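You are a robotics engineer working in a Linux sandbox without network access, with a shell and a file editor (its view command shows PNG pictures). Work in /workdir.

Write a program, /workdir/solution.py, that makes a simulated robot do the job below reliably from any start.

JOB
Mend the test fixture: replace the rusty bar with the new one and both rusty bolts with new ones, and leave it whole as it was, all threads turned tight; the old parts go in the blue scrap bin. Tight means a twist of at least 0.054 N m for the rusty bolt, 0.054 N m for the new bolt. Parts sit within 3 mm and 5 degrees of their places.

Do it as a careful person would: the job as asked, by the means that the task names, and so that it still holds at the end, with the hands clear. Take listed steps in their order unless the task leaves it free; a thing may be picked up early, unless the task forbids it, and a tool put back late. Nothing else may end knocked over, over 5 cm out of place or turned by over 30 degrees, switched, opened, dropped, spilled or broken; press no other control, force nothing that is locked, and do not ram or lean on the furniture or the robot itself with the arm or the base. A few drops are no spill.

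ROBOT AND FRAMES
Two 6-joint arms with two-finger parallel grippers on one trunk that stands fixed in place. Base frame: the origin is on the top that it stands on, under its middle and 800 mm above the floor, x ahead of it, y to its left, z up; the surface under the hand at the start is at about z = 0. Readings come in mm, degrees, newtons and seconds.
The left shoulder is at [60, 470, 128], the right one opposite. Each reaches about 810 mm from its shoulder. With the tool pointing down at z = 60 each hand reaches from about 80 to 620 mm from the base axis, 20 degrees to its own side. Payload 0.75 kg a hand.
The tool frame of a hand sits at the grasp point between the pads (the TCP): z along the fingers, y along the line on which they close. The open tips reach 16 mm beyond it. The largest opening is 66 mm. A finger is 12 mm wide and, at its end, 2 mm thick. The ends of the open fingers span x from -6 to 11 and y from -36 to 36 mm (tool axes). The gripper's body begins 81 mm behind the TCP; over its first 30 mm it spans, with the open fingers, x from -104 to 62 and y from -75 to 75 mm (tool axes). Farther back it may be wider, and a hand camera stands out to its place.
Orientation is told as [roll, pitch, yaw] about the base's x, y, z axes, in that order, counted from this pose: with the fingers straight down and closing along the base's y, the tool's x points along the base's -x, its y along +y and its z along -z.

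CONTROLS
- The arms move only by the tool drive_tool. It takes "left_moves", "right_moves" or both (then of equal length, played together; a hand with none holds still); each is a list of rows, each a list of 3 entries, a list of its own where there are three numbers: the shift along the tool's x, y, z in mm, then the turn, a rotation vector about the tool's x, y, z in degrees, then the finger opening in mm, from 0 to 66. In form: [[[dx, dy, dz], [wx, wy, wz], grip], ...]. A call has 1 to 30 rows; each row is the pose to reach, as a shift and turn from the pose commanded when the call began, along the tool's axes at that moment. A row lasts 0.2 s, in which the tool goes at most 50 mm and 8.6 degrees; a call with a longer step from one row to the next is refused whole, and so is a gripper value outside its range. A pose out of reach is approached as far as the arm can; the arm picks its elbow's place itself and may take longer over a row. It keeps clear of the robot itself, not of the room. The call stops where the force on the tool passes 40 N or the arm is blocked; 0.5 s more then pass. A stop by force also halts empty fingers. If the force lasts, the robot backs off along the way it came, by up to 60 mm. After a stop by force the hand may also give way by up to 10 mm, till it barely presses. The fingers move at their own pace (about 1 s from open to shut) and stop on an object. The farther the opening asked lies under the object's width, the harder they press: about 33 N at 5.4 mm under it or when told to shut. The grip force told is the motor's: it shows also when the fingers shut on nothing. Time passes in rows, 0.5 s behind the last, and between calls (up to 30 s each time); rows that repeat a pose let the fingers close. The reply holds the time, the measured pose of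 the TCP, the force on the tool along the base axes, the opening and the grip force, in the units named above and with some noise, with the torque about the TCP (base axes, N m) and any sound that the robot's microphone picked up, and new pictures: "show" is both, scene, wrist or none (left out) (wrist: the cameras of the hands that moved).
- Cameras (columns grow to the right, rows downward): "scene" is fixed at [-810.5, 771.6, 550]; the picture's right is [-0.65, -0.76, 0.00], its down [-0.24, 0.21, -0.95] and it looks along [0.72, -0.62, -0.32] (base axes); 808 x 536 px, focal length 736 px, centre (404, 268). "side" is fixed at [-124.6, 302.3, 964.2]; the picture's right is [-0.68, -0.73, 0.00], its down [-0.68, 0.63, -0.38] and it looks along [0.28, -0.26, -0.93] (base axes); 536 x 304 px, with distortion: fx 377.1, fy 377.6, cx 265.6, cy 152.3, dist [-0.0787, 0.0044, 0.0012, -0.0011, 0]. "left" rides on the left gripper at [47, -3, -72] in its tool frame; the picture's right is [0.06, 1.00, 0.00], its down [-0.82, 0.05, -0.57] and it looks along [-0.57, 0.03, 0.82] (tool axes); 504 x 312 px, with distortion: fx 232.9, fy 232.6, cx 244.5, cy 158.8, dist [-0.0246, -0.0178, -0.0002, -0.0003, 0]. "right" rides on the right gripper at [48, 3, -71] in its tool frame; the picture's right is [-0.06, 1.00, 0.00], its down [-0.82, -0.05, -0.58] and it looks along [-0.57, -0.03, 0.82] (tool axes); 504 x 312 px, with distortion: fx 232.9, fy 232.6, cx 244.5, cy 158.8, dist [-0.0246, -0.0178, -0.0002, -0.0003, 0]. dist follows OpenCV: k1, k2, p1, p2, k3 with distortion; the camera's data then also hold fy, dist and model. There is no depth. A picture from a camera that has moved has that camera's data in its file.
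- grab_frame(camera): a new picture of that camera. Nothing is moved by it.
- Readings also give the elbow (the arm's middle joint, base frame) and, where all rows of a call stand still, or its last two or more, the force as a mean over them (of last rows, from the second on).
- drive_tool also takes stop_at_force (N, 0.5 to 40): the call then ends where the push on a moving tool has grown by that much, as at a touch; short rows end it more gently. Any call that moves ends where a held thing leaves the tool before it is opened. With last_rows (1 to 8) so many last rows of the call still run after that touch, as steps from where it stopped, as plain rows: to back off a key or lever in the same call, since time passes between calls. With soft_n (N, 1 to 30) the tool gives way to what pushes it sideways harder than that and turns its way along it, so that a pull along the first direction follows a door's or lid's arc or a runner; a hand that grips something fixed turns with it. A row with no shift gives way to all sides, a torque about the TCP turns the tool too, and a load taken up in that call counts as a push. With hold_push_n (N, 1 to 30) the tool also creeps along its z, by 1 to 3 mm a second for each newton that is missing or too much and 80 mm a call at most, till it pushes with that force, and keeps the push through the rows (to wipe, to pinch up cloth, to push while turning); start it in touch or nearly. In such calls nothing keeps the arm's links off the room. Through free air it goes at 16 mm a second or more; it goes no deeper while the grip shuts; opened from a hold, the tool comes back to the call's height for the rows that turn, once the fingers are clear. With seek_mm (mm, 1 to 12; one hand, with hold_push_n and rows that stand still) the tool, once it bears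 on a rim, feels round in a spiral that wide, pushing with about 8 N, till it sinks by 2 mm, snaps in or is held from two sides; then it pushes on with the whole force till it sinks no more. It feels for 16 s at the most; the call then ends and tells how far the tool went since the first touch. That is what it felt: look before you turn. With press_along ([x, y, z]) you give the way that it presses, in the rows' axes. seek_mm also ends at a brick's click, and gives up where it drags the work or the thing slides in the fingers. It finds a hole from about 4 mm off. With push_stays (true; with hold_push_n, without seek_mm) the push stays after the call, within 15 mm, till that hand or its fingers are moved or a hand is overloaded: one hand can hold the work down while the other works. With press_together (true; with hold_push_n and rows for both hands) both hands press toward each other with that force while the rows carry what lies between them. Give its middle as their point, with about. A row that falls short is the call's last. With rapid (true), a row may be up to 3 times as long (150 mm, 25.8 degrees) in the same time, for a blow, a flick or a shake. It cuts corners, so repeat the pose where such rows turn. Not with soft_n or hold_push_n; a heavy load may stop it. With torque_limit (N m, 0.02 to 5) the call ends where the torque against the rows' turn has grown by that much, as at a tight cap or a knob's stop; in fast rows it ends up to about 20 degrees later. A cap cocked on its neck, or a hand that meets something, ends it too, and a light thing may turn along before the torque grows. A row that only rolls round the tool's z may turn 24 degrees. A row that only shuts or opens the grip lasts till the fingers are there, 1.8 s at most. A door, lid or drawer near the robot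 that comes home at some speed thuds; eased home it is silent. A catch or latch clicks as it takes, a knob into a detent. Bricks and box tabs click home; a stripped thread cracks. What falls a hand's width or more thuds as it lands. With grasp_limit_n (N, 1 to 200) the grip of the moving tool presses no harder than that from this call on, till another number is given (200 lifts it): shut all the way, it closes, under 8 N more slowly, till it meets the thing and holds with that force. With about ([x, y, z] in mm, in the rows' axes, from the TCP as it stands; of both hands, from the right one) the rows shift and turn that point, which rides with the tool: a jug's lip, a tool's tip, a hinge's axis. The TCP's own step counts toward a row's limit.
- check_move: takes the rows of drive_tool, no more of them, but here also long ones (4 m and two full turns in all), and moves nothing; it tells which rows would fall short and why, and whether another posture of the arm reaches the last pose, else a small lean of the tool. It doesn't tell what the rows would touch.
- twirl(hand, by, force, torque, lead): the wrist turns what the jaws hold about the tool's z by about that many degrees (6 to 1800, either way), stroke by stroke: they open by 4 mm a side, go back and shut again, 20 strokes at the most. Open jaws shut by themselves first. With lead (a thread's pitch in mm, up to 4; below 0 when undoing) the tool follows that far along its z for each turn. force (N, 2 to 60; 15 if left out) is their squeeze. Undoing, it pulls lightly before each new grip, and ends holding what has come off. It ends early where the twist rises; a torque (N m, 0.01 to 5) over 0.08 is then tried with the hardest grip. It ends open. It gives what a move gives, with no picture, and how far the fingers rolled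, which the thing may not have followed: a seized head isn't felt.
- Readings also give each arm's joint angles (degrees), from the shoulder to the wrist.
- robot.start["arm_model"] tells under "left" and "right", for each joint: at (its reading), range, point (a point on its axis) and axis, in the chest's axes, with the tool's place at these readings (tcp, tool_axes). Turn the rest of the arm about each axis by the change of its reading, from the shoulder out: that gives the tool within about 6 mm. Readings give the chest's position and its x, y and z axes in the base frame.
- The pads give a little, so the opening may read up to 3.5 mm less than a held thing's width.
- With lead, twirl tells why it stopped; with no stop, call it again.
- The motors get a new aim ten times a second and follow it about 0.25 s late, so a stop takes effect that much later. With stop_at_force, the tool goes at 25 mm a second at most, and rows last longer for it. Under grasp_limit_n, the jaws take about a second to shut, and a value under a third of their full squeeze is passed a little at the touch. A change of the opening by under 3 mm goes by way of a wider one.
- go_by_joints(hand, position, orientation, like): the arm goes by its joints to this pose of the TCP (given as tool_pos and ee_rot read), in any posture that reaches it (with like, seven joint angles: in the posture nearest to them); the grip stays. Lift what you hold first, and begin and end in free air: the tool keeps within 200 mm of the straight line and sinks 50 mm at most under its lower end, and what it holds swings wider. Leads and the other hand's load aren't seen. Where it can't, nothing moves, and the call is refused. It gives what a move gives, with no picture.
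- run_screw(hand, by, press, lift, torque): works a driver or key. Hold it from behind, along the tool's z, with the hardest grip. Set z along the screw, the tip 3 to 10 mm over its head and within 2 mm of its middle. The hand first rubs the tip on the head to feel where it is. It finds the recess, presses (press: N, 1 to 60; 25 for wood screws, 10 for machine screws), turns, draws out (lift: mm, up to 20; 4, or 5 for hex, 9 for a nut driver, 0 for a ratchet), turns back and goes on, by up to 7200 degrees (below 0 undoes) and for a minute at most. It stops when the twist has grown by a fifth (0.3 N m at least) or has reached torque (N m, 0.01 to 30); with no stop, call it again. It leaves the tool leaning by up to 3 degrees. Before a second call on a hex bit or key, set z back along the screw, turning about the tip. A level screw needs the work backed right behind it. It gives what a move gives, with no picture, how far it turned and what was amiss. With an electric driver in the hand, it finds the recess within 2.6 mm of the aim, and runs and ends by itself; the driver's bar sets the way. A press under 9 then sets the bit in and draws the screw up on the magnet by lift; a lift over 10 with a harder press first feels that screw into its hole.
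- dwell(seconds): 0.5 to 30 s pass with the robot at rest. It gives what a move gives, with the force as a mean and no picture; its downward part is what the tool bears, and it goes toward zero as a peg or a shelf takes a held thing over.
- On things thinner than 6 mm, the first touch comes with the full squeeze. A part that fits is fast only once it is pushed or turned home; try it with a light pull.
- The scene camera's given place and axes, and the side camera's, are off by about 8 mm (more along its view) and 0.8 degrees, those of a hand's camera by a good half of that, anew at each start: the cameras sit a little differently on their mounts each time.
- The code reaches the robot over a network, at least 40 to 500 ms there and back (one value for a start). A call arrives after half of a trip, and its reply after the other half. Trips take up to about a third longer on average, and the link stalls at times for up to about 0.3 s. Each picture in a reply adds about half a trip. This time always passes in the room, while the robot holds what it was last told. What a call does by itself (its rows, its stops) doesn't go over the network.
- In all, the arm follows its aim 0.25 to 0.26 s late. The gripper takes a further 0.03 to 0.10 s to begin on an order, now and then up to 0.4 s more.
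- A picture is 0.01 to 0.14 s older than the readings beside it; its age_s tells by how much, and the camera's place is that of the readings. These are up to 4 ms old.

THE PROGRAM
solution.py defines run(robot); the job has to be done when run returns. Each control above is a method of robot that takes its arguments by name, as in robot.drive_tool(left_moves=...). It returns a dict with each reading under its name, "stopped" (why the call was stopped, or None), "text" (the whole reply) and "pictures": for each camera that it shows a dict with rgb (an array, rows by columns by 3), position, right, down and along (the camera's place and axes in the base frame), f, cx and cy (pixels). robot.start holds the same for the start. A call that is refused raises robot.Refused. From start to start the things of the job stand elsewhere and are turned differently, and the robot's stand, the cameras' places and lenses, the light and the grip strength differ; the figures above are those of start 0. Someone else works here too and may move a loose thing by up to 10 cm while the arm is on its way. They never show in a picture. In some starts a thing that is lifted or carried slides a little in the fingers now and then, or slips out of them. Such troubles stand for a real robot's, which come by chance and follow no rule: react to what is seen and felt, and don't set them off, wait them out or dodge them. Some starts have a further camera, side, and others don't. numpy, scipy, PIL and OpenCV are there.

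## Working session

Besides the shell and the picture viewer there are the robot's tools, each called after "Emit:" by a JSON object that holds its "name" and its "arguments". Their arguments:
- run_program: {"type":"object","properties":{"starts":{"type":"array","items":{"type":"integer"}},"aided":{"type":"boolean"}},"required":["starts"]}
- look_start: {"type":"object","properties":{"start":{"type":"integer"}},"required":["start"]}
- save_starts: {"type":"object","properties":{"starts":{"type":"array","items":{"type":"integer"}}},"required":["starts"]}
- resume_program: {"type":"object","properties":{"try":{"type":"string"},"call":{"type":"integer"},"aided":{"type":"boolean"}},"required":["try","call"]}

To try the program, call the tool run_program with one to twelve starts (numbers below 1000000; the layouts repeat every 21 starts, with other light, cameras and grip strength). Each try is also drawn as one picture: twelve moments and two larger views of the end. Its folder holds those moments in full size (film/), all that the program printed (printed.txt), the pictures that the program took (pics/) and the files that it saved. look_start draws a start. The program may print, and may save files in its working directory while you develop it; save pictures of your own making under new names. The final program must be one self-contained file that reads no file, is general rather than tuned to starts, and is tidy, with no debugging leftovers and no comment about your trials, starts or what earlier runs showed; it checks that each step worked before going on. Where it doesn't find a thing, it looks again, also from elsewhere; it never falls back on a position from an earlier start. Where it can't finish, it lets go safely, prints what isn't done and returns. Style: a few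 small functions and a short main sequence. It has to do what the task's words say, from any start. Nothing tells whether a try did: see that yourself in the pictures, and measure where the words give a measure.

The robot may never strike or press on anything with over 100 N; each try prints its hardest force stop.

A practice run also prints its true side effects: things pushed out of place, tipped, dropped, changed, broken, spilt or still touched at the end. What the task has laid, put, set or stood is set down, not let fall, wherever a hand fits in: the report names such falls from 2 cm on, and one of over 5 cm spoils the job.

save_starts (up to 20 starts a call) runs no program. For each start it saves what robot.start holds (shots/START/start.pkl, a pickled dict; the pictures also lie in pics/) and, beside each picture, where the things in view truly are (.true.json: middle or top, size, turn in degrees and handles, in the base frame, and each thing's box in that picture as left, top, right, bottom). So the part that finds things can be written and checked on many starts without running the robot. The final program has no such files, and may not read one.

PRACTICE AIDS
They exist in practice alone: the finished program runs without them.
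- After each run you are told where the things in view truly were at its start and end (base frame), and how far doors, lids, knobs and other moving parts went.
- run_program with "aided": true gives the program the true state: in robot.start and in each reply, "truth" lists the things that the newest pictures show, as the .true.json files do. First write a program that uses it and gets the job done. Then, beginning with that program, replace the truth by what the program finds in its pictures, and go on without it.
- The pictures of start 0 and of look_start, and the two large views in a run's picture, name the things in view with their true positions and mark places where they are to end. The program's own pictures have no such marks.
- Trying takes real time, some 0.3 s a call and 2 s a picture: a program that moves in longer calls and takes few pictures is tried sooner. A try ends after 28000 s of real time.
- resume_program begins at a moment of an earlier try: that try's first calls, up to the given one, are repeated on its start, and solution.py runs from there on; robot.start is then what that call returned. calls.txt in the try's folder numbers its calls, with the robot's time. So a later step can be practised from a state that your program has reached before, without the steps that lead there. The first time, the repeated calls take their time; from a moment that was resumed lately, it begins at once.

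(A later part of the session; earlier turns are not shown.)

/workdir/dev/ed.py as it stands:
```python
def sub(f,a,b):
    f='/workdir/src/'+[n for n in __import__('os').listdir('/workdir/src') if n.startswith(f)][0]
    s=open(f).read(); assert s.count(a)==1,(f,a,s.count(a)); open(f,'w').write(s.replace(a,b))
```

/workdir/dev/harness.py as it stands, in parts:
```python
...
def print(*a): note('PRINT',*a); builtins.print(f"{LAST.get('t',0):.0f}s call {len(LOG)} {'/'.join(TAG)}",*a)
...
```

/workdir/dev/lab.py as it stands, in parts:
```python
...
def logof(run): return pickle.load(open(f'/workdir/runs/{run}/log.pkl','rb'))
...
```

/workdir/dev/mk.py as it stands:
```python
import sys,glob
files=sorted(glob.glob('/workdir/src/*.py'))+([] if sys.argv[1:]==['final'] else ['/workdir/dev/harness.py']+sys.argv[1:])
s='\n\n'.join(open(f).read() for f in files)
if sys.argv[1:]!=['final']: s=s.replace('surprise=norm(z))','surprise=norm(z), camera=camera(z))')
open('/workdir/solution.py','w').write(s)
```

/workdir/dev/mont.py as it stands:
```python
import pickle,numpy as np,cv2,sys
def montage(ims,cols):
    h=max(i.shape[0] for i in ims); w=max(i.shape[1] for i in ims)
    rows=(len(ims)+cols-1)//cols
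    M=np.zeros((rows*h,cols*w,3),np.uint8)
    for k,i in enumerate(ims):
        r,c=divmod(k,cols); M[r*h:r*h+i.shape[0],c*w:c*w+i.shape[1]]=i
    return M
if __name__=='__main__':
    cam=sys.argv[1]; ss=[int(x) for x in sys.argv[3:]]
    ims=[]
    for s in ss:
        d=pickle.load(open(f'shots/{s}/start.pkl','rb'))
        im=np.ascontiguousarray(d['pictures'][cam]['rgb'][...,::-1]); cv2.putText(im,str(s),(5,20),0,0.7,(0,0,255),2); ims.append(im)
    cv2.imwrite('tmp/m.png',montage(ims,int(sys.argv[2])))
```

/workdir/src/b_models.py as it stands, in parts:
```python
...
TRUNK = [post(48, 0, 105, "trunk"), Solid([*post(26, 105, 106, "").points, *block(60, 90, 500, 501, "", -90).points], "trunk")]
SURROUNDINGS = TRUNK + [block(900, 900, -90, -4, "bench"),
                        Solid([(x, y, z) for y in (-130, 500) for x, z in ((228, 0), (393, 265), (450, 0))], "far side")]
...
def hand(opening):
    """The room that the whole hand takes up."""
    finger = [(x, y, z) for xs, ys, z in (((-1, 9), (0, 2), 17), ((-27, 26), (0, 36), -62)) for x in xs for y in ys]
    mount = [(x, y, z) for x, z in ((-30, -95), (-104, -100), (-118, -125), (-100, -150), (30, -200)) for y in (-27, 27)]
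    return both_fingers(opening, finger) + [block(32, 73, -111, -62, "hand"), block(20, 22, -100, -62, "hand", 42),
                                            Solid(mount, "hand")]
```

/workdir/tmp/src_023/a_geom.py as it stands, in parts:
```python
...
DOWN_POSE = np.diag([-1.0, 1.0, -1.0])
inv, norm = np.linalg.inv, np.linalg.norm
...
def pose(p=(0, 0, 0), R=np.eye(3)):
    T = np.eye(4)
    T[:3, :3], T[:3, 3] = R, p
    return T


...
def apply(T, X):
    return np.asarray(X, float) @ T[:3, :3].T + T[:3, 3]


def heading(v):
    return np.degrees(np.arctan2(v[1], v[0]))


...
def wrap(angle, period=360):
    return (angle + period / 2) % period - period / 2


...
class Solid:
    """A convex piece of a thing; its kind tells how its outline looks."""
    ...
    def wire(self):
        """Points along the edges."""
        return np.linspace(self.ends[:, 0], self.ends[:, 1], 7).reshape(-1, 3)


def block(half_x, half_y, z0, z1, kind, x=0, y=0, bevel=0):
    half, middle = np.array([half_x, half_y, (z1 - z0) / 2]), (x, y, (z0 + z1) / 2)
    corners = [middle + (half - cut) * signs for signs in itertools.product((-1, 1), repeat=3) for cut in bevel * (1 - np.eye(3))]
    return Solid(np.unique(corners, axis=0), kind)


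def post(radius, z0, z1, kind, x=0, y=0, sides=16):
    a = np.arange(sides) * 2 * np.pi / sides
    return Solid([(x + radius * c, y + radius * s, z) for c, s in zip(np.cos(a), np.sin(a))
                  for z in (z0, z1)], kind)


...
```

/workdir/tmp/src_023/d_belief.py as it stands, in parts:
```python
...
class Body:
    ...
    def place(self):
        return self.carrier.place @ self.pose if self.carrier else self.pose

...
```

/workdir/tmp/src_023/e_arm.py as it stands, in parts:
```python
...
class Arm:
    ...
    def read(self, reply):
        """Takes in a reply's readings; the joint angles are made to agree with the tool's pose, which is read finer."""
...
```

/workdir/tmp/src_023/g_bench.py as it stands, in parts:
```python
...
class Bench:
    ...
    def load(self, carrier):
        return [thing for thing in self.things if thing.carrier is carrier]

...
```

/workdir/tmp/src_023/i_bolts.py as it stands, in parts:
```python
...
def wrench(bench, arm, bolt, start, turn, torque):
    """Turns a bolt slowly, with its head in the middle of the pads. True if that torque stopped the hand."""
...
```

```bash
cd /workdir/dev && cat > t53.py <<'E'
from lab import *
rows=[]
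for r in sorted(glob.glob('/workdir/runs/02[34]_start*')+glob.glob('/workdir/runs/01[568]_start*')):
    st,L=pickle.load(open(r+'/log.pkl','rb'))
    for i,(n,tag,k,o) in enumerate(L):
        for s,sg in (('left',1),('right',-1)):
            if n!='drive_tool' or s+'_moves' not in k: continue
            T=pose(o[s+'_tool_pos'],Rotation.from_euler('xyz',o[s+'_ee_rot'],degrees=True).as_matrix()@DOWN_POSE)
            if abs(T[1,3])<250: continue
            w=apply(T,np.concatenate([p.wire() for p in hand(o[s+'_opening'])]))
            d=np.hypot(norm(w[:,:2]-(60,470*sg),axis=1),np.maximum(0,w[:,2]-128)); j=d.argmin()
            rows.append((round(d[j]),'MEET' if 'meet' in o['text'] else '',os.path.basename(r),i,s,w[j].round(),o[s+'_joint angles'][3]))
rows.sort(key=lambda r:r[0])
for r in rows[:25]: print(*r)
print([r[:4] for r in rows if r[1]])
E
python t53.py
```

```text
39 MEET 015_start13 55 left [ 62. 456. 164.] 154.7
48  015_start6 50 left [ 87. 464. 168.] 153.6
51 MEET 015_start13 54 left [ 58. 461. 179.] 151.9
53  015_start6 49 left [ 86. 466. 174.] 152.4
53 MEET 024_start49 261 left [ 73. 424. 152.] 152.5
53  024_start49 262 left [ 73. 424. 152.] 152.6
55  015_start6 52 left [ 87. 464. 175.] 152.1
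57  015_start9 56 left [ 74. 436. 172.] 152.3
65  015_start9 58 left [ 73. 436. 182.] 150.4
66  015_start6 54 left [107. 430. 149.] 160.7
66  015_start6 56 left [109. 430. 148.] 160.6
66  015_start9 55 left [ 73. 435. 182.] 150.3
69 MEET 016_start16 251 left [ 59. 415. 170.] 149.9
70  015_start10 39 left [ 80. 435. 186.] 150.2
70  024_start49 306 left [ 49. 401. 139.] 159.5
71 MEET 024_start49 305 left [ 49. 401. 140.] 159.5
75  015_start10 38 left [ 80. 434. 190.] 149.3
75  015_start10 41 left [ 80. 434. 191.] 149.2
75  024_start49 302 left [ 51. 399. 153.] 156.5
76  024_start49 304 left [ 51. 399. 153.] 156.5
78 MEET 024_start49 273 left [ 38. 395. 114.] 163.7
78  024_start49 274 left [ 38. 395. 113.] 163.8
79  023_start55 238 left [ 98. 407. 157.] 149.6
79  024_start49 270 left [ 38. 395. 140.] 159.8
79  024_start50 216 left [ 71. 394. 144.] 154.1
[(39, 'MEET', '015_start13', 55), (51, 'MEET', '015_start13', 54), (53, 'MEET', '024_start49', 261), (69, 'MEET', '016_start16', 251), (71, 'MEET', '024_start49', 305), (78, 'MEET', '024_start49', 273)]
```

```bash
cd /workdir && sed -n 95,125p runs/024_start49/out.txt | cut -c1-190; ls runs/024_start49/film runs/024_start49/pics | head -80; cd dev; python dry.py "[3,4,6,7,20]"
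```

```text
 399.2  182     fit28 test fixture 0.87/281/1.3 d [ 2.1 -1.9 -0.7] at [118.6  29.2   0. ] 0 0.0 T([119.0, 29.0, 27.0], -89.0, 0)
 403.3  185     fit29 test fixture 0.85/218/1.7 d [ 1.8 -0.  -1.6] at [118.4  29.2   0. ] 0 0.0 T([119.0, 29.0, 27.0], -89.0, 0)
 406.9  187     settle 1 [ 0.4  0.5 -0.9  0.   0.1 -0.2]
 406.9  187 > take right rusty bar 35
 410.3  189     go [ 0.2 -0.6 -5.  -0.4  0.   0.2] F [ 1.4  5.9 -1. ] Tz -0.04 op 25.4
 415.8  192     fit30 scrap bin 0.83/143/1.3 d [-3.9 -0.3  0.6] at [ 176.  -177.5   -0. ] -102 0.0 T([176.0, -176.0, 38.0], -102.0, 0)
 415.8  192     fit31 rusty bar 0.76/113/0.4 d [ 0.1 -0.   0.5] at [ 299.2 -184.9  188.5] -0 0.8 rel [ 4.2  0.  12. ] -0.2 T([300.0, -184.0, 190.0], -90.0, 1)
 415.8  192 > set_down rusty bar scrap bin
 425.8  195     go [ 1.1  0.2 -0.2 -0.1 -0.1  0.5] F [ 2.3  3.5 -2.4] Tz -0.02 op 25.4
 427.5  196     go [-0.7 -0.  -0.6  0.1  0.  -0.1] F [-0.7 -3.3 -1.8] Tz -0.08 op 25.4
 430.8  198     go [ 1.3  2.7 -0.3  0.1 -0.  -0.1] F [ 2.6  2.5 -1.7] Tz -0.04 op 32.3
 432.7  200 > fit_bar new bar
 432.7  200 > pick new bar
 432.7  200     plan left -91 22 
 444.2  205     fit32 new bar 0.76/137/1.8 d [-0.6 -0.9  4.4] at [167.6 304.8  15.6] -1 21.2 T([168.0, 305.0, 17.0], 89.0, 22)
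 444.2  205     plan left -91 21 
 450.5  209     fit33 new bar 0.80/137/0.9 d [-0.5  0.  -1.5] at [167.6 305.5  16.5] -1 21.1 T([168.0, 305.0, 17.0], 89.0, 22)
 454.0  211     settle 1 [ 0.1 -0.7  0.1  0.   0.1 -0.3]
 454.0  211 > take left new bar 35
 457.5  213     go [ 0.1  0.5 -2.6  0.2 -0.1  0.2] F [ 1.5  0.1 -3.9] Tz 0.03 op 25.5
 457.5  213 > lay_bar new bar
 465.0  217     fit34 new bar 0.82/123/1.7 d [-0.1 -1.8  1.8] at [158.9  49.5  90.9] 1 8.4 rel [ 5.1 -0.1 15. ] -0.3 T([159.0, 49.0, 88.0], 91.0, 8)
 465.0  217     fit35 test fixture 0.86/61/0.8 d [-0.3  0.4 -0.5] at [118.3  29.8   0. ] 1 0.0 T([119.0, 29.0, 27.0], -89.0, 0)
 471.2  220     settle 2 [-0.4 -0.5 -0.6  0.1  0.1  0.2]
 473.2  221     go [-0.5 -2.6  5.9 -0.5  0.   0.1] F [ 0.1 -1.8  6.8] Tz 0.04 op 25.5
 474.8  222     go [-1.1 -0.3 -0.4 -0.1  0.1  0.1] F [-0.5  1.1 -2.5] Tz 0.06 op 25.5
 477.4  223     go [-7.6 -3.  -0.7 -0.1  0.4 -0.4] F [ -0.5 -10.5  -0.8] Tz 0.0 op 25.5
 480.7  224     go [-3.1 -1.9  1.5 -0.2  0.2 -0.2] F [ 0.1 -4.6  0.7] Tz -0.02 op 25.5
 484.1  226     go [ 1.4  0.5  1.  -0.1 -0.2  0. ] F [-1.4  0.5 -2.8] Tz 0.03 op 39.3
 484.1  226 > inspect left
 487.7  229     fit36 test fixture 0.88/159/0.7 d [ 1.3  0.5 -0.1] at [118.6  29.7   0. ] 1 0.0 T([119.0, 29.0, 27.0], -89.0, 0)
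runs/024_start49/film:
00_0s.png
01_75s.png
02_99s.png
03_143s.png
04_200s.png
05_251s.png
06_348s.png
07_433s.png
08_603s.png
09_828s.png
10_918s.png
11_1026s.png

runs/024_start49/pics:
000_left.json
000_left.png
000_right.json
000_right.png
000_scene.json
000_scene.png
000_side.json
000_side.png
004_left.json
004_left.png
006_left.json
006_left.png
008_left.json
008_left.png
011_left.json
011_left.png
013_left.json
013_left.png
017_right.json
017_right.png
020_right.json
020_right.png
022_right.json
022_right.png
024_right.json
024_right.png
027_right.json
027_right.png
030_right.json
030_right.png
032_right.json
032_right.png
111_right.json
111_right.png
119_right.json
119_right.png
121_right.json
121_right.png
124_right.json
124_right.png
206_right.json
206_right.png
214_right.json
214_right.png
216_right.json
216_right.png
219_right.json
219_right.png
227_right.json
227_right.png
236_right.json
236_right.png
241_left.json
241_left.png
245_left.json
245_left.png
254_left.json
254_left.png
267_left.json
267_left.png
270_right.json
270_right.png
275_left.json
275_left.png
279_left.json
3 y-70 r90/0>175:2+147 l-57/12>-90:15+3 l-63/25>-90:10+3 r88/25>90:5+5 elbow(52, insert, r) lim(13, 5, scrap, r) 
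4 y-70 r90/0>156:2+148 l-29/12>-90:16+3 l-88/25>-90:3+3 l-64/25>-90:12+3 elbow(55, bar, l) lim(7, 5, scrap, r) 
6 y30 r90/0>-10:2+147 l-27/0>-90:16+2 l-40/25>-90:20+4 l-56/25>-90:10+5 elbow(44, unscrew, r) lim(17, 2, insert, l) 
7 y30 r90/0>-12:2+146 l-91/0>-90:7+2 l-78/25>-90:19+4 l-80/25>-90:17+5 elbow(44, unscrew, r) lim(14, 2, insert, l) 
20 y30 r90/0>-10:2+148 l-158/0>-90:12+2 l-80/25>-90:20+4 l-58/25>-90:6+5 elbow(44, unscrew, r) lim(28, 2, insert, l) 
```

View /workdir/runs/024_start49/film.png

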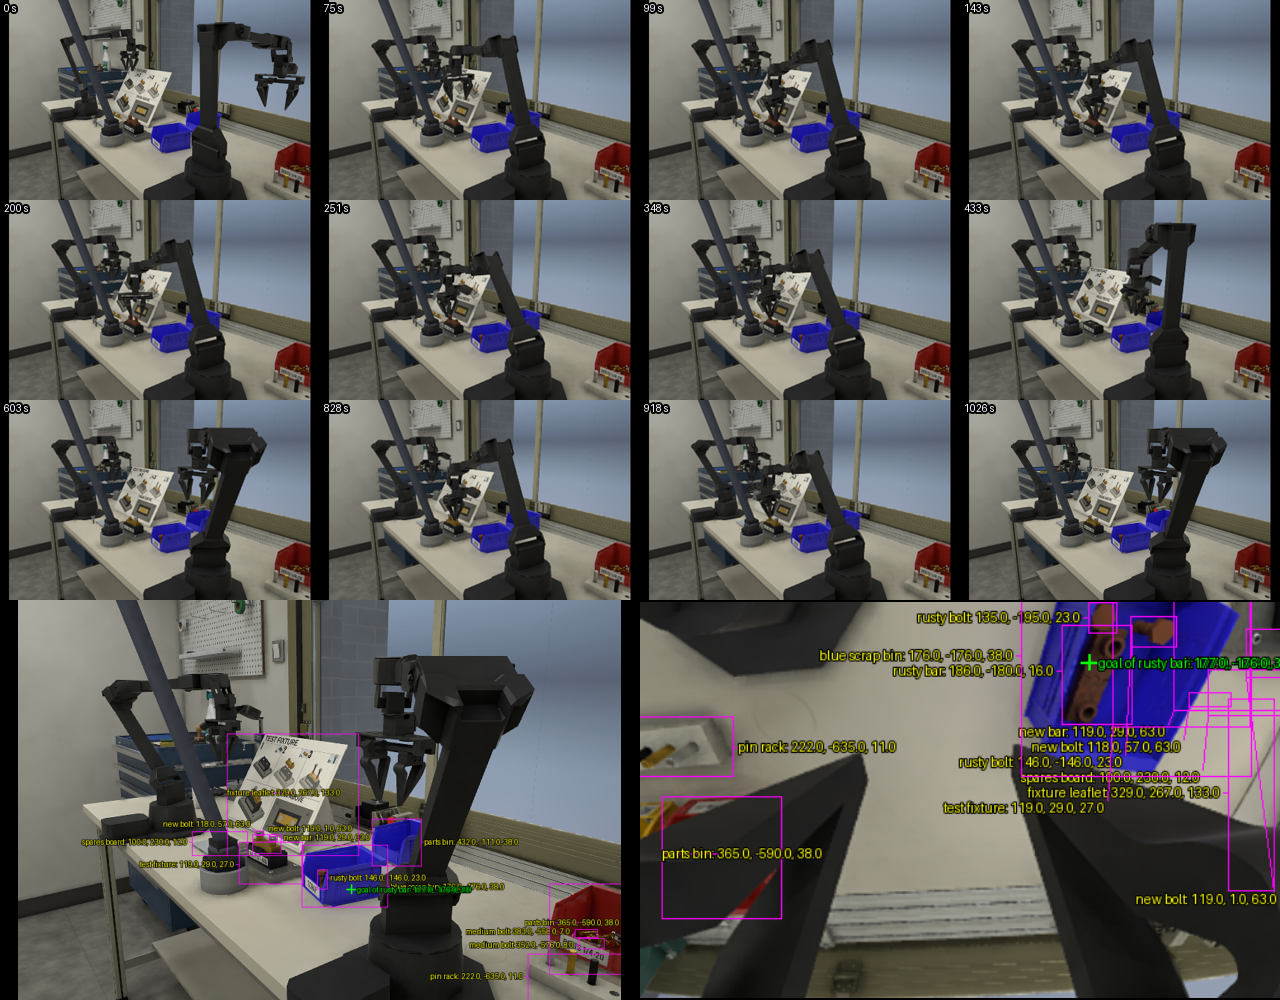

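```bash
cd /workdir/dev && cat t51.py; python t51.py 024 | cut -c1-220
```

```text
import re,glob,sys
for f in sorted(sum((glob.glob(f'/workdir/runs/{p}_start*/out.txt') for p in sys.argv[1:]),[])):
    s=open(f).read(); 
    for part in s.split('> screw new bolt')[1:]:
        out=[]; n=0
        for l in part.split('\n'):
            if ' stroke ' in l: n+=1
            elif 'new bolt' in l and ' fit' in l:
                m=re.search(r'bolt ([\d.]+)/.* rel \[\s*\S+\s+\S+\s+([\d.]+)\s*\] \[\s*\S+\s+\S+\s+(\S+?)\s*\](?: T\(\[\S+ \S+ (\S+)\], (\S+),)?',l)
                if n: out.append(f's{n}'); n=0
                out.append(f'z{m[2]}/{float(m[3]):.0f}'+(f'(T{float(m[4])+16.5:.1f})' if m[4] else ''))
            elif "['wrench']" in l: out.append('STOP'+re.search(r'row (\d+)',l)[1])
            elif '< tighten' in l: out.append(l.split()[-1][0])
            elif 'PRINT' in l and 'mended' not in l: out.append(l.split('PRINT')[1])
        print(f.split('/')[-2],*out)
024_start42 z86.6/26(T86.5) STOP5 z86.9/5(T86.5) F s11 z80./-8(T79.5) STOP3 z80.2/-6(T79.5) T
024_start42 z84.3/7(T86.5) F s10 z80.5/17(T79.5) STOP3 z80.2/5(T79.5) F s1 z80./2(T79.5) STOP3 z80.2/4(T79.5) T
024_start43 z85.6/-30(T86.5) F s10 z78.2/21(T79.5) STOP3 z78.6/21(T79.5) T
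024_start43 z87.3/10(T86.5) F s10 z80.6/7(T79.5) STOP3 z80.9/7(T79.5) T
024_start44 z86.3/29(T86.5) F s1 z85.8/17(T85.5) F s9 z79./-5(T79.5) STOP3 z79.2/-3(T79.5) T
024_start44 z83.6/18(T86.5) F s7 z82.5/17(T81.5) F s3 z79.4/12(T79.5) STOP3 z80./10(T79.5) T
024_start47 z86.1/-28(T86.5) STOP8 z86.2/-6(T86.5) F s10 z79.9/12(T79.5) STOP3 z80.9/14(T79.5) T
024_start47 z86.8/-3(T86.5) F s10 z81./9(T79.5) STOP3 z81.5/11(T79.5) T
024_start49 z86.5/20(T86.5) F s10 z79./8(T79.5) STOP3 z79.3/7(T79.5) T
024_start49 z88.7/-30(T86.5) F s10 z80.4/14(T79.5) STOP3 z80.9/13(T79.5) T
024_start50 z87./27(T86.5) STOP8 z86.8/-14(T86.5) F s10 z79.2/12(T79.5) STOP3 z79.3/13(T79.5) T
024_start50 z87.1/33(T86.5) STOP9 z87.2/-4(T86.5) F s2 z86.5/-7(T85.5) F s8 z80.2/18(T79.5) STOP3 z79.9/16(T79.5) T
024_start51 z86.4/-17(T86.5) STOP11 z85.9/-6(T86.5) F s11 z79.2/26(T79.5) STOP3 z79.2/25(T79.5) T
024_start51 z86.9/-3(T86.5) F s11 z80.7/11(T79.5) STOP2 z81.3/11(T79.5) T
024_start53 z85.9/25(T86.5) STOP8 z86.3/-4(T86.5) F s11 z79.1/-3(T79.5) STOP3 z78.6/-9(T79.5) T
024_start53 z87.4/-24(T86.5) F s10 z80.9/-24(T79.5) STOP3 z82.3/-3(T79.5) F s1 z81.7/-26(T79.5) STOP3 z82./-7(T79.5) F s1 z80.2/-25(T79.5) STOP3 z80.7/-23(T79.5) T
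```

```bash
cd /workdir/dev && cat > t54.py <<'E'
import re,glob,sys,numpy as np
for f in sorted(sum((glob.glob(f'/workdir/runs/{p}_start*/out.txt') for p in sys.argv[1:]),[])):
    out=[]
    for part in open(f).read().split('> take ')[1:]:
        name=' '.join(part.split()[1:3]); R=[]
        for l in part.split('\n'):
            m=re.search(name+r' ([\d.]+)/.* rel \[\s*(\S+)\s+(\S+)\s+(\S+?)\s*\] (-?[\d.]+)( T|$)',l)
            if m: R.append([float(m[i]) for i in (2,4,5)])
        if R:
            R=np.array(R); d=np.ptp(R,axis=0); out.append(f"{name[0]}{name.split()[1][:2]}:"+(f"{R[0].tolist()}".replace(' ','') if name[0]=='r' or 'bar' in name else f"{d[0]:.0f},{d[1]:.0f},{d[2]:.0f}"))
    print(f.split('/')[-2][:3],f.split('start')[-1].split('/')[0],*out)
E
python t54.py 023 024 018 016
```

```text
016 14 rbo:[4.3,15.2,-1.9] rbo:[4.6,15.1,-1.2] rba:[4.1,12.1,-1.1]
016 15 rbo:[4.2,14.5,-1.0] rbo:[3.6,13.8,-1.2] rba:[4.1,10.8,-0.1]
016 16 rbo:[3.5,14.8,-1.6] rbo:[4.3,14.8,-2.4] rba:[4.5,12.4,-0.7]
016 17 rbo:[2.9,14.1,-1.0] rbo:[2.9,14.3,-1.5] rba:[5.4,10.5,0.1] nba:[4.4,9.8,25.4] nbo:1,4,22 nbo:0,1,1
018 24 rbo:[3.9,15.3,0.1] rbo:[4.2,15.2,-0.7] rba:[3.8,11.9,0.1] nba:[4.6,10.2,0.3] nba:[4.3,11.3,25.1] nba:[3.9,10.8,-0.2] nba:[3.8,10.1,25.3] nbo:0,0,1 nbo:1,1,1
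018 34 rbo:[3.2,14.0,-1.5] rbo:[3.8,14.1,-1.6] rba:[3.3,11.4,-0.3] nba:[3.0,9.8,0.1] nbo:0,0,1
018 35 rbo:[4.9,15.1,-0.9] rbo:[3.6,14.3,-0.9] rba:[4.8,11.8,-0.0] nba:[2.6,11.0,-0.3] nba:[4.6,10.8,-0.3] nba:[3.7,11.2,25.2] nbo:0,0,0 nbo:0,1,0
018 37 rbo:[3.9,13.6,-0.1] rbo:[4.1,13.8,1.0] rba:[3.4,11.1,0.0] nba:[4.9,9.7,0.2] nba:[3.8,9.9,0.0] nba:[4.7,9.8,26.0] nba:[4.1,11.6,-0.1] nba:[3.8,10.1,25.3] nba:[4.1,10.9,-0.9] nba:[4.2,11.1,-0.7] nba:[3.3,10.7,-0.9] nba:[4.2,10.9,-0.5] nba:[4.6,9.8,-0.9] nba:[3.1,11.0,-0.9] nba:[3.4,11.4,-0.7] nba:[4.2,11.1,-0.6] nba:[4.1,10.7,-0.6] nba:[4.7,10.8,-0.8] nba:[4.4,11.2,-0.5] nba:[4.7,11.6,-0.6] nba:[3.2,10.1,-0.8] nba:[3.4,10.8,-0.7] nba:[4.0,11.1,-0.9] nbo:0,0,0 nbo:0,0,1
023 25 rbo:[3.0,14.4,-0.5] rbo:[2.7,25.7,-2.1] rba:[4.1,11.8,0.1] nba:[5.6,11.1,11.7] nbo:0,0,0 nbo:1,0,0
023 27 rbo:[4.1,15.2,-1.9] rbo:[3.7,13.3,-1.5] rba:[4.0,13.4,-0.9] nba:[5.0,11.0,0.6] nbo:0,1,1 nbo:0,1,1
023 33 rbo:[4.3,14.8,0.3] rbo:[3.5,14.0,-2.1] rba:[2.4,12.0,-0.5] nba:[5.7,8.2,27.2] nbo:0,0,1 nbo:0,0,0
023 55 rbo:[3.1,15.4,-0.8] rbo:[2.6,14.7,-1.7] rba:[3.9,13.0,-0.9] nba:[3.8,12.0,-0.6] nbo:0,0,0 nbo:0,0,0 nbo:0,0,0 nbo:0,0,0
024 42 rbo:[3.6,13.4,-1.3] rbo:[4.4,14.5,-0.1] rba:[3.1,12.6,-0.1] nba:[3.7,12.1,0.1] nbo:0,0,0 nbo:0,0,0
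024 43 rbo:[4.6,14.9,-0.8] rbo:[3.9,14.5,-0.1] rba:[4.5,12.3,-0.2] nba:[3.5,12.3,0.6] nbo:0,0,1 nbo:0,1,0
024 44 rbo:[3.7,14.8,-1.0] rbo:[4.9,15.1,-1.1] rba:[3.6,12.0,-0.1] nba:[5.0,11.5,13.1] nbo:0,0,0 nbo:0,0,0
024 47 rbo:[2.3,15.2,-0.5] rbo:[3.2,14.3,0.0] rba:[3.7,13.6,-0.7] nba:[4.5,12.6,11.7] nbo:0,0,0 nbo:0,0,0
024 49 rbo:[3.7,14.1,-0.9] rbo:[4.6,15.6,-0.7] rba:[4.2,12.0,-0.2] nba:[5.1,15.0,-0.3] nbo:0,0,0 nbo:0,0,1
024 50 rbo:[3.8,13.8,0.1] rbo:[5.7,13.4,-2.5] rba:[3.8,13.3,-0.2] nba:[4.6,10.8,12.7] nbo:0,1,0 nbo:0,0,1
024 51 rbo:[4.5,13.2,-2.7] rbo:[5.2,14.1,-2.7] rba:[3.6,14.2,-0.7] nba:[5.3,11.2,25.8] nbo:0,0,0 nbo:0,0,1
024 53 rbo:[4.3,14.1,-0.7] rbo:[4.8,14.9,0.5] rba:[3.4,15.3,0.1] nba:[5.5,11.5,12.7] nbo:2,2,0 nbo:0,1,0
```

```bash
cd /workdir && grep -n -B8 -A8 "25.7" runs/023_start25/out.txt | grep -v stroke | cut -c1-200 | head -40; cat dev/fv.py | head -30
```

```text
84- 322.8  148 > comes_out right rusty bolt
85- 327.1  150     settle 1 [-0.5  1.  -0.6  0.1  0.1  0.1]
86- 331.1  152     go [-0.2 -0.2  1.5 -0.1 -0.1  0.2] F [0.1 2.5 0.8] Tz -0.02 op 16.5
87- 331.1  152 < comes_out True
88- 331.1  152 > take right rusty bolt 50
89- 335.0  154     go [-0.4 -0.9  1.4  0.1 -0.   0.1] F [0.4 3.8 0.3] Tz -0.01 op 15.8
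90- 338.5  156     fit26 scrap bin 0.84/119/1.0 d [-2.4 -2.4  1. ] at [ 136.7 -259.9   -0. ] -114 0.0 T([138.0, -262.0, 38.0], -114.0, 0)
91- 338.5  156     poor27 rusty bolt 0.49/20/2.7
92: 338.5  156     fit28 rusty bolt 0.83/23/2.9 d [ 0.1 -7.3 12.8] at [ 250.  -259.2  163. ] 91 2.3 rel [ 2.7 -0.1 25.7] -2.1 T([252.0, -265.0, 153.0], 180.0, 0)
93- 338.5  156 > set_down rusty bolt scrap bin
94- 344.9  158     go [-0.2 -1.2  1.8  0.   0.   0.4] F [-0.4  1.1 -0.6] Tz -0.03 op 15.8
95- 346.8  159     go [ 0.2  0.6  0.8 -0.1 -0.1  0.2] F [ 0.5  0.7 -1.8] Tz 0.02 op 15.8
96- 349.6  161     go [-0.7  0.9  2.5  0.1 -0.1 -0.1] F [-1.2 -2.1  0.2] Tz 0.03 op 23.1
97- 351.5  163 > scrap rusty bar
98- 351.5  163 > pick rusty bar
99- 351.5  163     plan right 90 0 
100- 351.5  163 > inspect right
--
231- 733.5  361 > view_head right new bolt
232- 735.9  363     fit83 test fixture 0.67/213/0.5 d [ 0.6 -0.2 -0.1] at [125.4 -69.6  -0. ] -0 0.0 T([120.0, -70.0, 27.0], -90.0, 0)
233- 735.9  363     fit84 new bolt 0.80/24/1.0 d [-0.  -2.1  3. ] at [125.1 -97.7  79.6] 3 0.0 rel [ -0.1 -28.2  79.6] [-0.   0.   3.1] T([120.0, -98.0, 63.0], 151.0, 0)
234- 735.9  363 < tighten True
235- 735.9  363 > screw new bolt
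236- 735.9  363 > inspect right
237- 738.3  365     fit85 test fixture 0.77/222/0.3 d [ 0.  -0.3  0.1] at [125.3 -69.6  -0. ] -0 0.0 T([120.0, -70.0, 27.0], -90.0, 0)
238- 738.3  365 > view_head right new bolt
239: 742.4  368     fit86 test fixture 0.84/125/1.5 d [-0.3 -0.  -1.9] at [125.7 -69.8  -0. ] -1 0.0 T([120.0, -70.0, 27.0], -90.0, 0)
240- 742.4  368     poor87 new bolt 0.42/20/1.3
241- 742.4  368     fit87 new bolt 0.42/20/1.3 d [ 0.2  1.4 -2.3] at [125.8 -42.   85.9] 10 0.0 rel [-0.2 27.8 85.9] [ 0.   0.  10.7] T([120.0, -42.0, 70.0], -62.0, 0)
242- 742.4  368 > tighten right new bolt
243- 742.4  368 > wrench right new bolt 130.11378858520084 -80 0.13
244- 747.4  370     settle 2 [ 0.2  0.6 -0.2 -0.3 -0.   0.2]
245- 749.4  371     feel [1.  0.8] 17.7
246- 753.5  372     go [-2.4  0.1 -0.  -0.1  0.3  0.1] F [-0.4  3.7  2.5] Tz -0.02 op 17.6
247- 753.5  372     feel [-1.5  1.3] 17.6
--
267- 837.4  410 > tighten right new bolt
268- 837.4  410 > wrench right new bolt 117.36208155778988 -80 0.13
269- 841.8  412     settle 2 [ 0.3  0.4 -0.1  0.1 -0.   0.2]
270- 843.8  413     feel [1.1 0.6] 16.4
"""fv.py RUN COLS Z k,k,... [b] : overlays of fits (b: also the guess before)"""
from lab import *
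def fitview(run,L,F,k):
    r=F[k]; o=L[r['pic']][3]; own=SimpleNamespace(white=r['white'])
    v=View(o['pictures'][r['side']],own,lambda c:np.eye(4)); v.clear=np.unpackbits(r['clear']).reshape(v.clear.shape)
    return r,v,[Solid(*s) for s in r['solids']],[Solid(*s) for s in r['among']]
def fitimg(run,L,F,k,Z=3,which='after',R=(84,70)):
    r,v,S,A=fitview(run,L,F,k); o=Outline(S,v,r[which],A).snap(2)
    u=o.u[o.seen] if o.seen.any() else np.array([[252,156.]]); c=((u.min(0)+u.max(0))/2).round().astype(int)
    x0=int(np.clip(c[0]-R[0],0,504-2*R[0])); y0=int(np.clip(c[1]-R[1],0,312-2*R[1]))
    return draw(v,o,Z,(x0,y0,x0+2*R[0],y0+2*R[1]),f"{k} {r['name']} {r['share']:.2f} {r['side'][0]} pic{r['pic']} {which[0]}")
def refit(run,L,F,k,solids,spread,shifts,among=None,cam='before'):
    r,v,S,A=fitview(run,L,F,k); B=Belief(); own=Body('arm',[],np.eye(4),None); own.white=r['white']; B.add(own,np.zeros(6))
    v.owner=own; v.place=lambda c:r[cam]; t=B.add(Body('t',[],np.eye(4),None),spread)
    f=B.fit(t,v,solids or S,A if among is None else among,shifts); return f,v,inv(f.pose)@r[cam],A
if __name__=='__main__':
    run=sys.argv[1]; st,L=logof(run); F=pickle.load(open(f'/workdir/runs/{run}/fits.pkl','rb')); Z=int(sys.argv[3])
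    R=(252,156) if Z==1 else (126,100) if Z==2 else (84,70) if Z==3 else (252//Z,210//Z)
    show([fitimg(run,L,F,int(k),Z,w,R) for k in sys.argv[4].split(',') for w in (('before','after') if 'b' in sys.argv[5:] else ('after',))],int(sys.argv[2]))
```

```bash
cd /workdir/dev && python fv.py 023_start25 2 4 27,28 b; python - <<'E'
from lab import *
st,L=logof('023_start25')
for i in range(150,162):
    o=L[i][3]; print(i,L[i][0],o['right_tool_pos'],o['right_opening'],[t['centre'] for t in o.get('truth',[]) if t['name']=='rusty bolt'])
E
```

```text
150 drive_tool [128.0, -38.1, 94.4] 16.5 [[120.0, -42.0, 70.0], [113.0, -224.0, 23.0]]
151 drive_tool [126.2, -38.2, 104.5] 16.5 [[120.0, -42.0, 80.0], [113.0, -224.0, 23.0]]
152 drive_tool [126.1, -38.0, 104.4] 15.8 [[120.0, -42.0, 80.0], [113.0, -224.0, 23.0]]
153 drive_tool [126.2, -38.8, 156.1] 15.8 [[120.0, -44.0, 123.0], [113.0, -224.0, 23.0]]
154 drive_tool [258.3, -263.2, 187.3] 15.8 [[252.0, -265.0, 153.0], [113.0, -224.0, 23.0]]Traceback (most recent call last):
  File "<stdin>", line 4, in <module>
KeyError: 'right_tool_pos'
```

View /workdir/tmp/m.png

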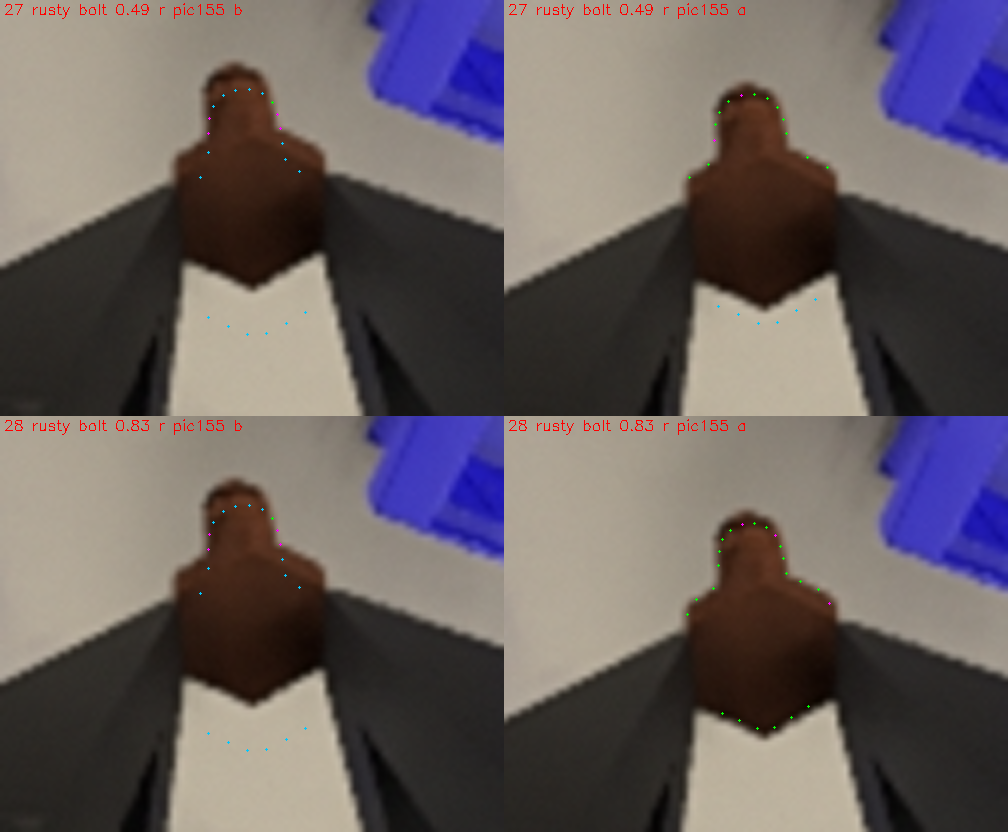

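```bash
cd /workdir/dev && python - <<'E'
from ed import sub
sub('b_models','''SURROUNDINGS = TRUNK + [block(900, 900, -90, -4, "bench"),
                        Solid([(x, y, z) for y in (-130, 500) for x, z in ((228, 0), (393, 265), (450, 0))], "far side")]''',
'''SURROUNDINGS = TRUNK + [post(78, -50, 190, "shoulder", 60, y) for y in (-470, 470)] + [block(900, 900, -90, -4, "bench")]
SURROUNDINGS += [Solid([(x, y, z) for y in (-130, 500) for x, z in ((228, 0), (393, 265), (450, 0))], "far side")]''')
sub('i_bolts','''    if not wrench(bench, arm, bolt, 105 + wrap(flats - 105, 60), -80, 0.13):
        return False''','''    start = 105 + wrap(flats - 105, 60)
    if not wrench(bench, arm, bolt, start, -80, 0.13) or start - heading(-arm.place[:3, 0]) > 20:
        return False''')
E
cd .. && python dev/mk.py && cd dev && python dry.py "range(21)" | cut -c1-210; python dry.py "range(21,42)" | cut -c1-250
```

```text
0 y-20 r90/0>147:2+142 l26/0>-90:17+2 l-87/25>-90:12+3 l-5/25>-90:34+4 elbow(37, unscrew, r) lim(14, 5, unscrew, r) 
1 y30 r90/0>17:2+141 l-67/0>-90:5+2 l-52/25>-90:6+4 l-49/25>-90:15+5 elbow(40, unscrew, r) lim(19, 4, unscrew, r) 
2 y-70 r90/0>166:2+146 l2/12>-90:25+3 l-61/25>-90:2+3 r73/25>90:9+5 elbow(53, bar, l) lim(19, 5, scrap, r) 
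3 y-70 r90/0>175:2+147 l-57/12>-90:15+3 l-63/25>-90:10+3 r88/25>90:5+5 elbow(52, insert, r) lim(13, 5, scrap, r) 
4 y-70 r90/0>156:2+148 l-29/12>-90:16+3 l-88/25>-90:3+3 l-64/25>-90:12+3 elbow(55, bar, l) lim(7, 5, scrap, r) 
5 y-20 r90/0>26:2+140 l-83/12>-90:178+4 l-62/25>-90:28+3 l-72/25>-90:10+4 elbow(63, unscrew, r) lim(23, 4, bar, l) bar/far side:10.5 insert/far side:1.2
6 y30 r90/0>-10:2+147 l-27/0>-90:16+2 l-40/25>-90:20+4 l-56/25>-90:10+5 elbow(44, unscrew, r) lim(17, 2, insert, l) 
7 y30 r90/0>-12:2+146 l-91/0>-90:7+2 l-78/25>-90:19+4 l-20/25>-90:33+5 elbow(44, unscrew, r) lim(23, 2, insert, l) 
8 y-70 r90/0>-16:2+147 l-60/12>-90:16+3 l-60/25>-90:22+3 r63/25>90:6+5 elbow(55, bar, l) lim(28, 2, bar, l) 
9 y30 r90/0>20:2+143 r79/25>90:7+7 l-97/25>-90:20+4 l-38/25>-90:7+5 elbow(35, unscrew, r) lim(10, 5, scrap, r) 
10 y-70 r90/0>24:2+137 l-124/12>-90:14+3 l-53/25>-90:18+3 l-75/25>-90:1+3 elbow(55, bar, l) lim(21, 2, insert, l) 
11 y-70 r90/0>9:2+146 l2/12>-90:26+3 l-59/25>-90:9+3 l-123/25>-90:21+3 elbow(47, bar, l) lim(22, 4, bar, l) 
12 y-120 r90/0>-7:2+142 l-151/25>-90:30+6 r24/25>90:21+7 l-76/25>-90:1+3 elbow(61, bar, l) lim(10, 5, scrap, r) 
13 y30 r90/0>-6:2+147 l-107/0>-90:4+2 l-63/25>-90:12+4 RELAY[194. 158.   8.]l-60/84>90:2+28 RELAY[194. 173.  38.]l90/50>-120:99+14 l-30/25>-90:15+5 elbow(43, unscrew, r) lim(12, 5, insert, l) insert/far side:4.
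14 y-70 r90/0>8:2+144 l69/25>-90:35+6 l-64/25>-90:19+3 l-88/25>-90:14+3 elbow(55, bar, l) lim(24, 2, insert, l) 
15 y-70 r90/0>151:2+147 l-5/12>-90:23+3 l-115/25>-90:19+3 r67/25>90:4+5 elbow(55, bar, l) lim(13, 5, scrap, r) 
16 y-70 r90/0>153:2+145 l-118/12>-90:16+3 r75/25>90:7+6 l-58/25>-90:19+3 elbow(56, bar, l) lim(20, 5, scrap, r) 
17 y-70 r90/0>167:2+148 l52/25>-90:122+6 l-110/25>-90:21+3 l-105/25>-90:17+3 elbow(55, bar, l) lim(7, 5, scrap, r) bar/far side:6.4
18 y30 r90/0>-10:2+148 l-98/0>-90:2+2 l-55/25>-90:11+4 l58/25>-90:35+5 elbow(44, unscrew, r) lim(14, 5, insert, l) 
19 y-70 r90/0>162:2+144 l-77/12>-90:2+3 l-117/25>-90:20+3 l-82/25>-90:5+3 elbow(56, bar, l) lim(26, 2, bar, l) 
20 y30 r90/0>-10:2+148 l-158/0>-90:12+2 l-80/25>-90:20+4 l-58/25>-90:6+5 elbow(44, unscrew, r) lim(28, 2, insert, l) 
21 y-20 r90/0>147:2+142 l-154/0>-90:21+2 l-27/25>-90:22+3 l55/25>-90:465+4 elbow(37, unscrew, r) lim(9, 5, insert, l) insert/shoulder:6.3
22 y30 r90/0>17:2+141 l-67/0>-90:6+2 l-52/25>-90:13+4 l-49/25>-90:14+5 elbow(40, unscrew, r) lim(19, 4, unscrew, r) 
23 y-70 r90/0>166:2+146 l2/12>-90:25+3 l-61/25>-90:9+3 r13/25>90:75+5 elbow(54, bar, l) lim(19, 5, scrap, r) insert/far side:3.5
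24 y-70 r90/0>175:2+147 l-57/12>-90:16+3 l-63/25>-90:9+3 l-92/25>-90:9+3 elbow(55, bar, l) lim(13, 5, scrap, r) 
25 y-70 r90/0>156:2+148 l-29/12>-90:18+3 l-88/25>-90:11+3 l-124/25>-90:83+3 elbow(55, bar, l) lim(7, 5, scrap, r) 
26 y-20 r90/0>26:2+140 l-83/12>-90:157+4 l-62/25>-90:6+3 l-12/25>-90:351+4 elbow(63, unscrew, r) lim(23, 4, bar, l) bar/far side:9.7 insert/far side:15.3
27 y30 r90/0>-10:2+147 l-27/0>-90:15+2 l-100/25>-90:21+4 l4/25>-90:207+5 elbow(44, unscrew, r) lim(23, 2, insert, l) insert/far side:10.9
28 y30 r90/0>-12:2+146 l-91/0>-90:25+2 l-78/25>-90:12+4 l-140/25>-90:22+5 elbow(44, unscrew, r) lim(20, 2, insert, l) 
29 y-70 r90/0>-16:2+147 l-60/12>-90:19+3 l-120/45>-90:49+9 r-177/25>90:32+5 elbow(55, bar, l) lim(25, 4, insert, r) 
30 y30 r90/0>20:2+143 l-101/25>-90:827+8 l-97/25>-90:16+4 l22/25>-90:219+5 elbow(35, unscrew, r) lim(10, 5, scrap, r) bar/test fixture:7.7 insert/far side:11.1
31 y-70 r90/0>24:2+137 l-124/12>-90:16+3 l-53/25>-90:15+3 l-75/25>-90:5+3 elbow(55, bar, l) lim(22, 2, insert, l) 
32 y-70 r90/0>9:2+146 l-178/12>-90:25+3 r61/25>90:9+6 r117/25>90:15+5 elbow(38, bar, l) lim(18, 4, bar, l) 
33 y-120 r90/0>-7:2+142 l-151/25>-90:30+6 elbow(61, bar, l) lim(10, 5, scrap, r)  MISS insert there is no room to take hold of the new bolt @[insert, fetch, pick, pg, plan_grasp, lose]
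34 y30 r90/0>-6:2+147 l-107/25>-90:2+8 l-63/25>-90:5+4 RELAY[194. 158.   8.]l-60/84>90:2+28 RELAY[194. 173.  38.]l90/50>-120:99+14 l-30/25>-90:15+5 elbow(43, unscrew, r) lim(12, 5, insert, l) insert/far side:4.1
35 y-70 r90/0>8:2+144 l-111/12>-90:17+3 l-64/25>-90:20+3 l-88/25>-90:3+3 elbow(55, bar, l) lim(25, 4, bar, l) 
36 y-70 r90/0>151:2+147 l-5/12>-90:25+3 r65/25>90:9+6 l7/25>-90:48+3 elbow(55, bar, l) lim(13, 5, scrap, r) insert/trunk:8.8
37 y-70 r90/0>153:2+145 l-118/12>-90:19+3 r75/25>90:2+6 l-58/25>-90:7+3 elbow(56, bar, l) lim(20, 5, scrap, r) 
38 y-70 r90/0>167:2+148 r52/25>90:79+9 l-50/25>-90:22+3 r75/25>90:1+5 elbow(53, bar, r) lim(7, 5, scrap, r) bar/far side:4.9
39 y30 r90/0>-10:2+148 l-98/0>-90:3+2 l-55/25>-90:17+4 l58/45>-60:38+32 elbow(44, unscrew, r) lim(7, 5, insert, l) 
40 y-70 r90/0>162:2+144 l-77/12>-90:6+3 l-117/25>-90:25+3 l-82/25>-90:10+3 elbow(56, bar, l) lim(25, 2, bar, l) 
41 y30 r90/0>-10:2+148 l-158/0>-90:15+2 l-80/25>-90:17+4 l2/25>-90:71+5 elbow(44, unscrew, r) lim(18, 2, insert, l) insert/far side:2.8
```

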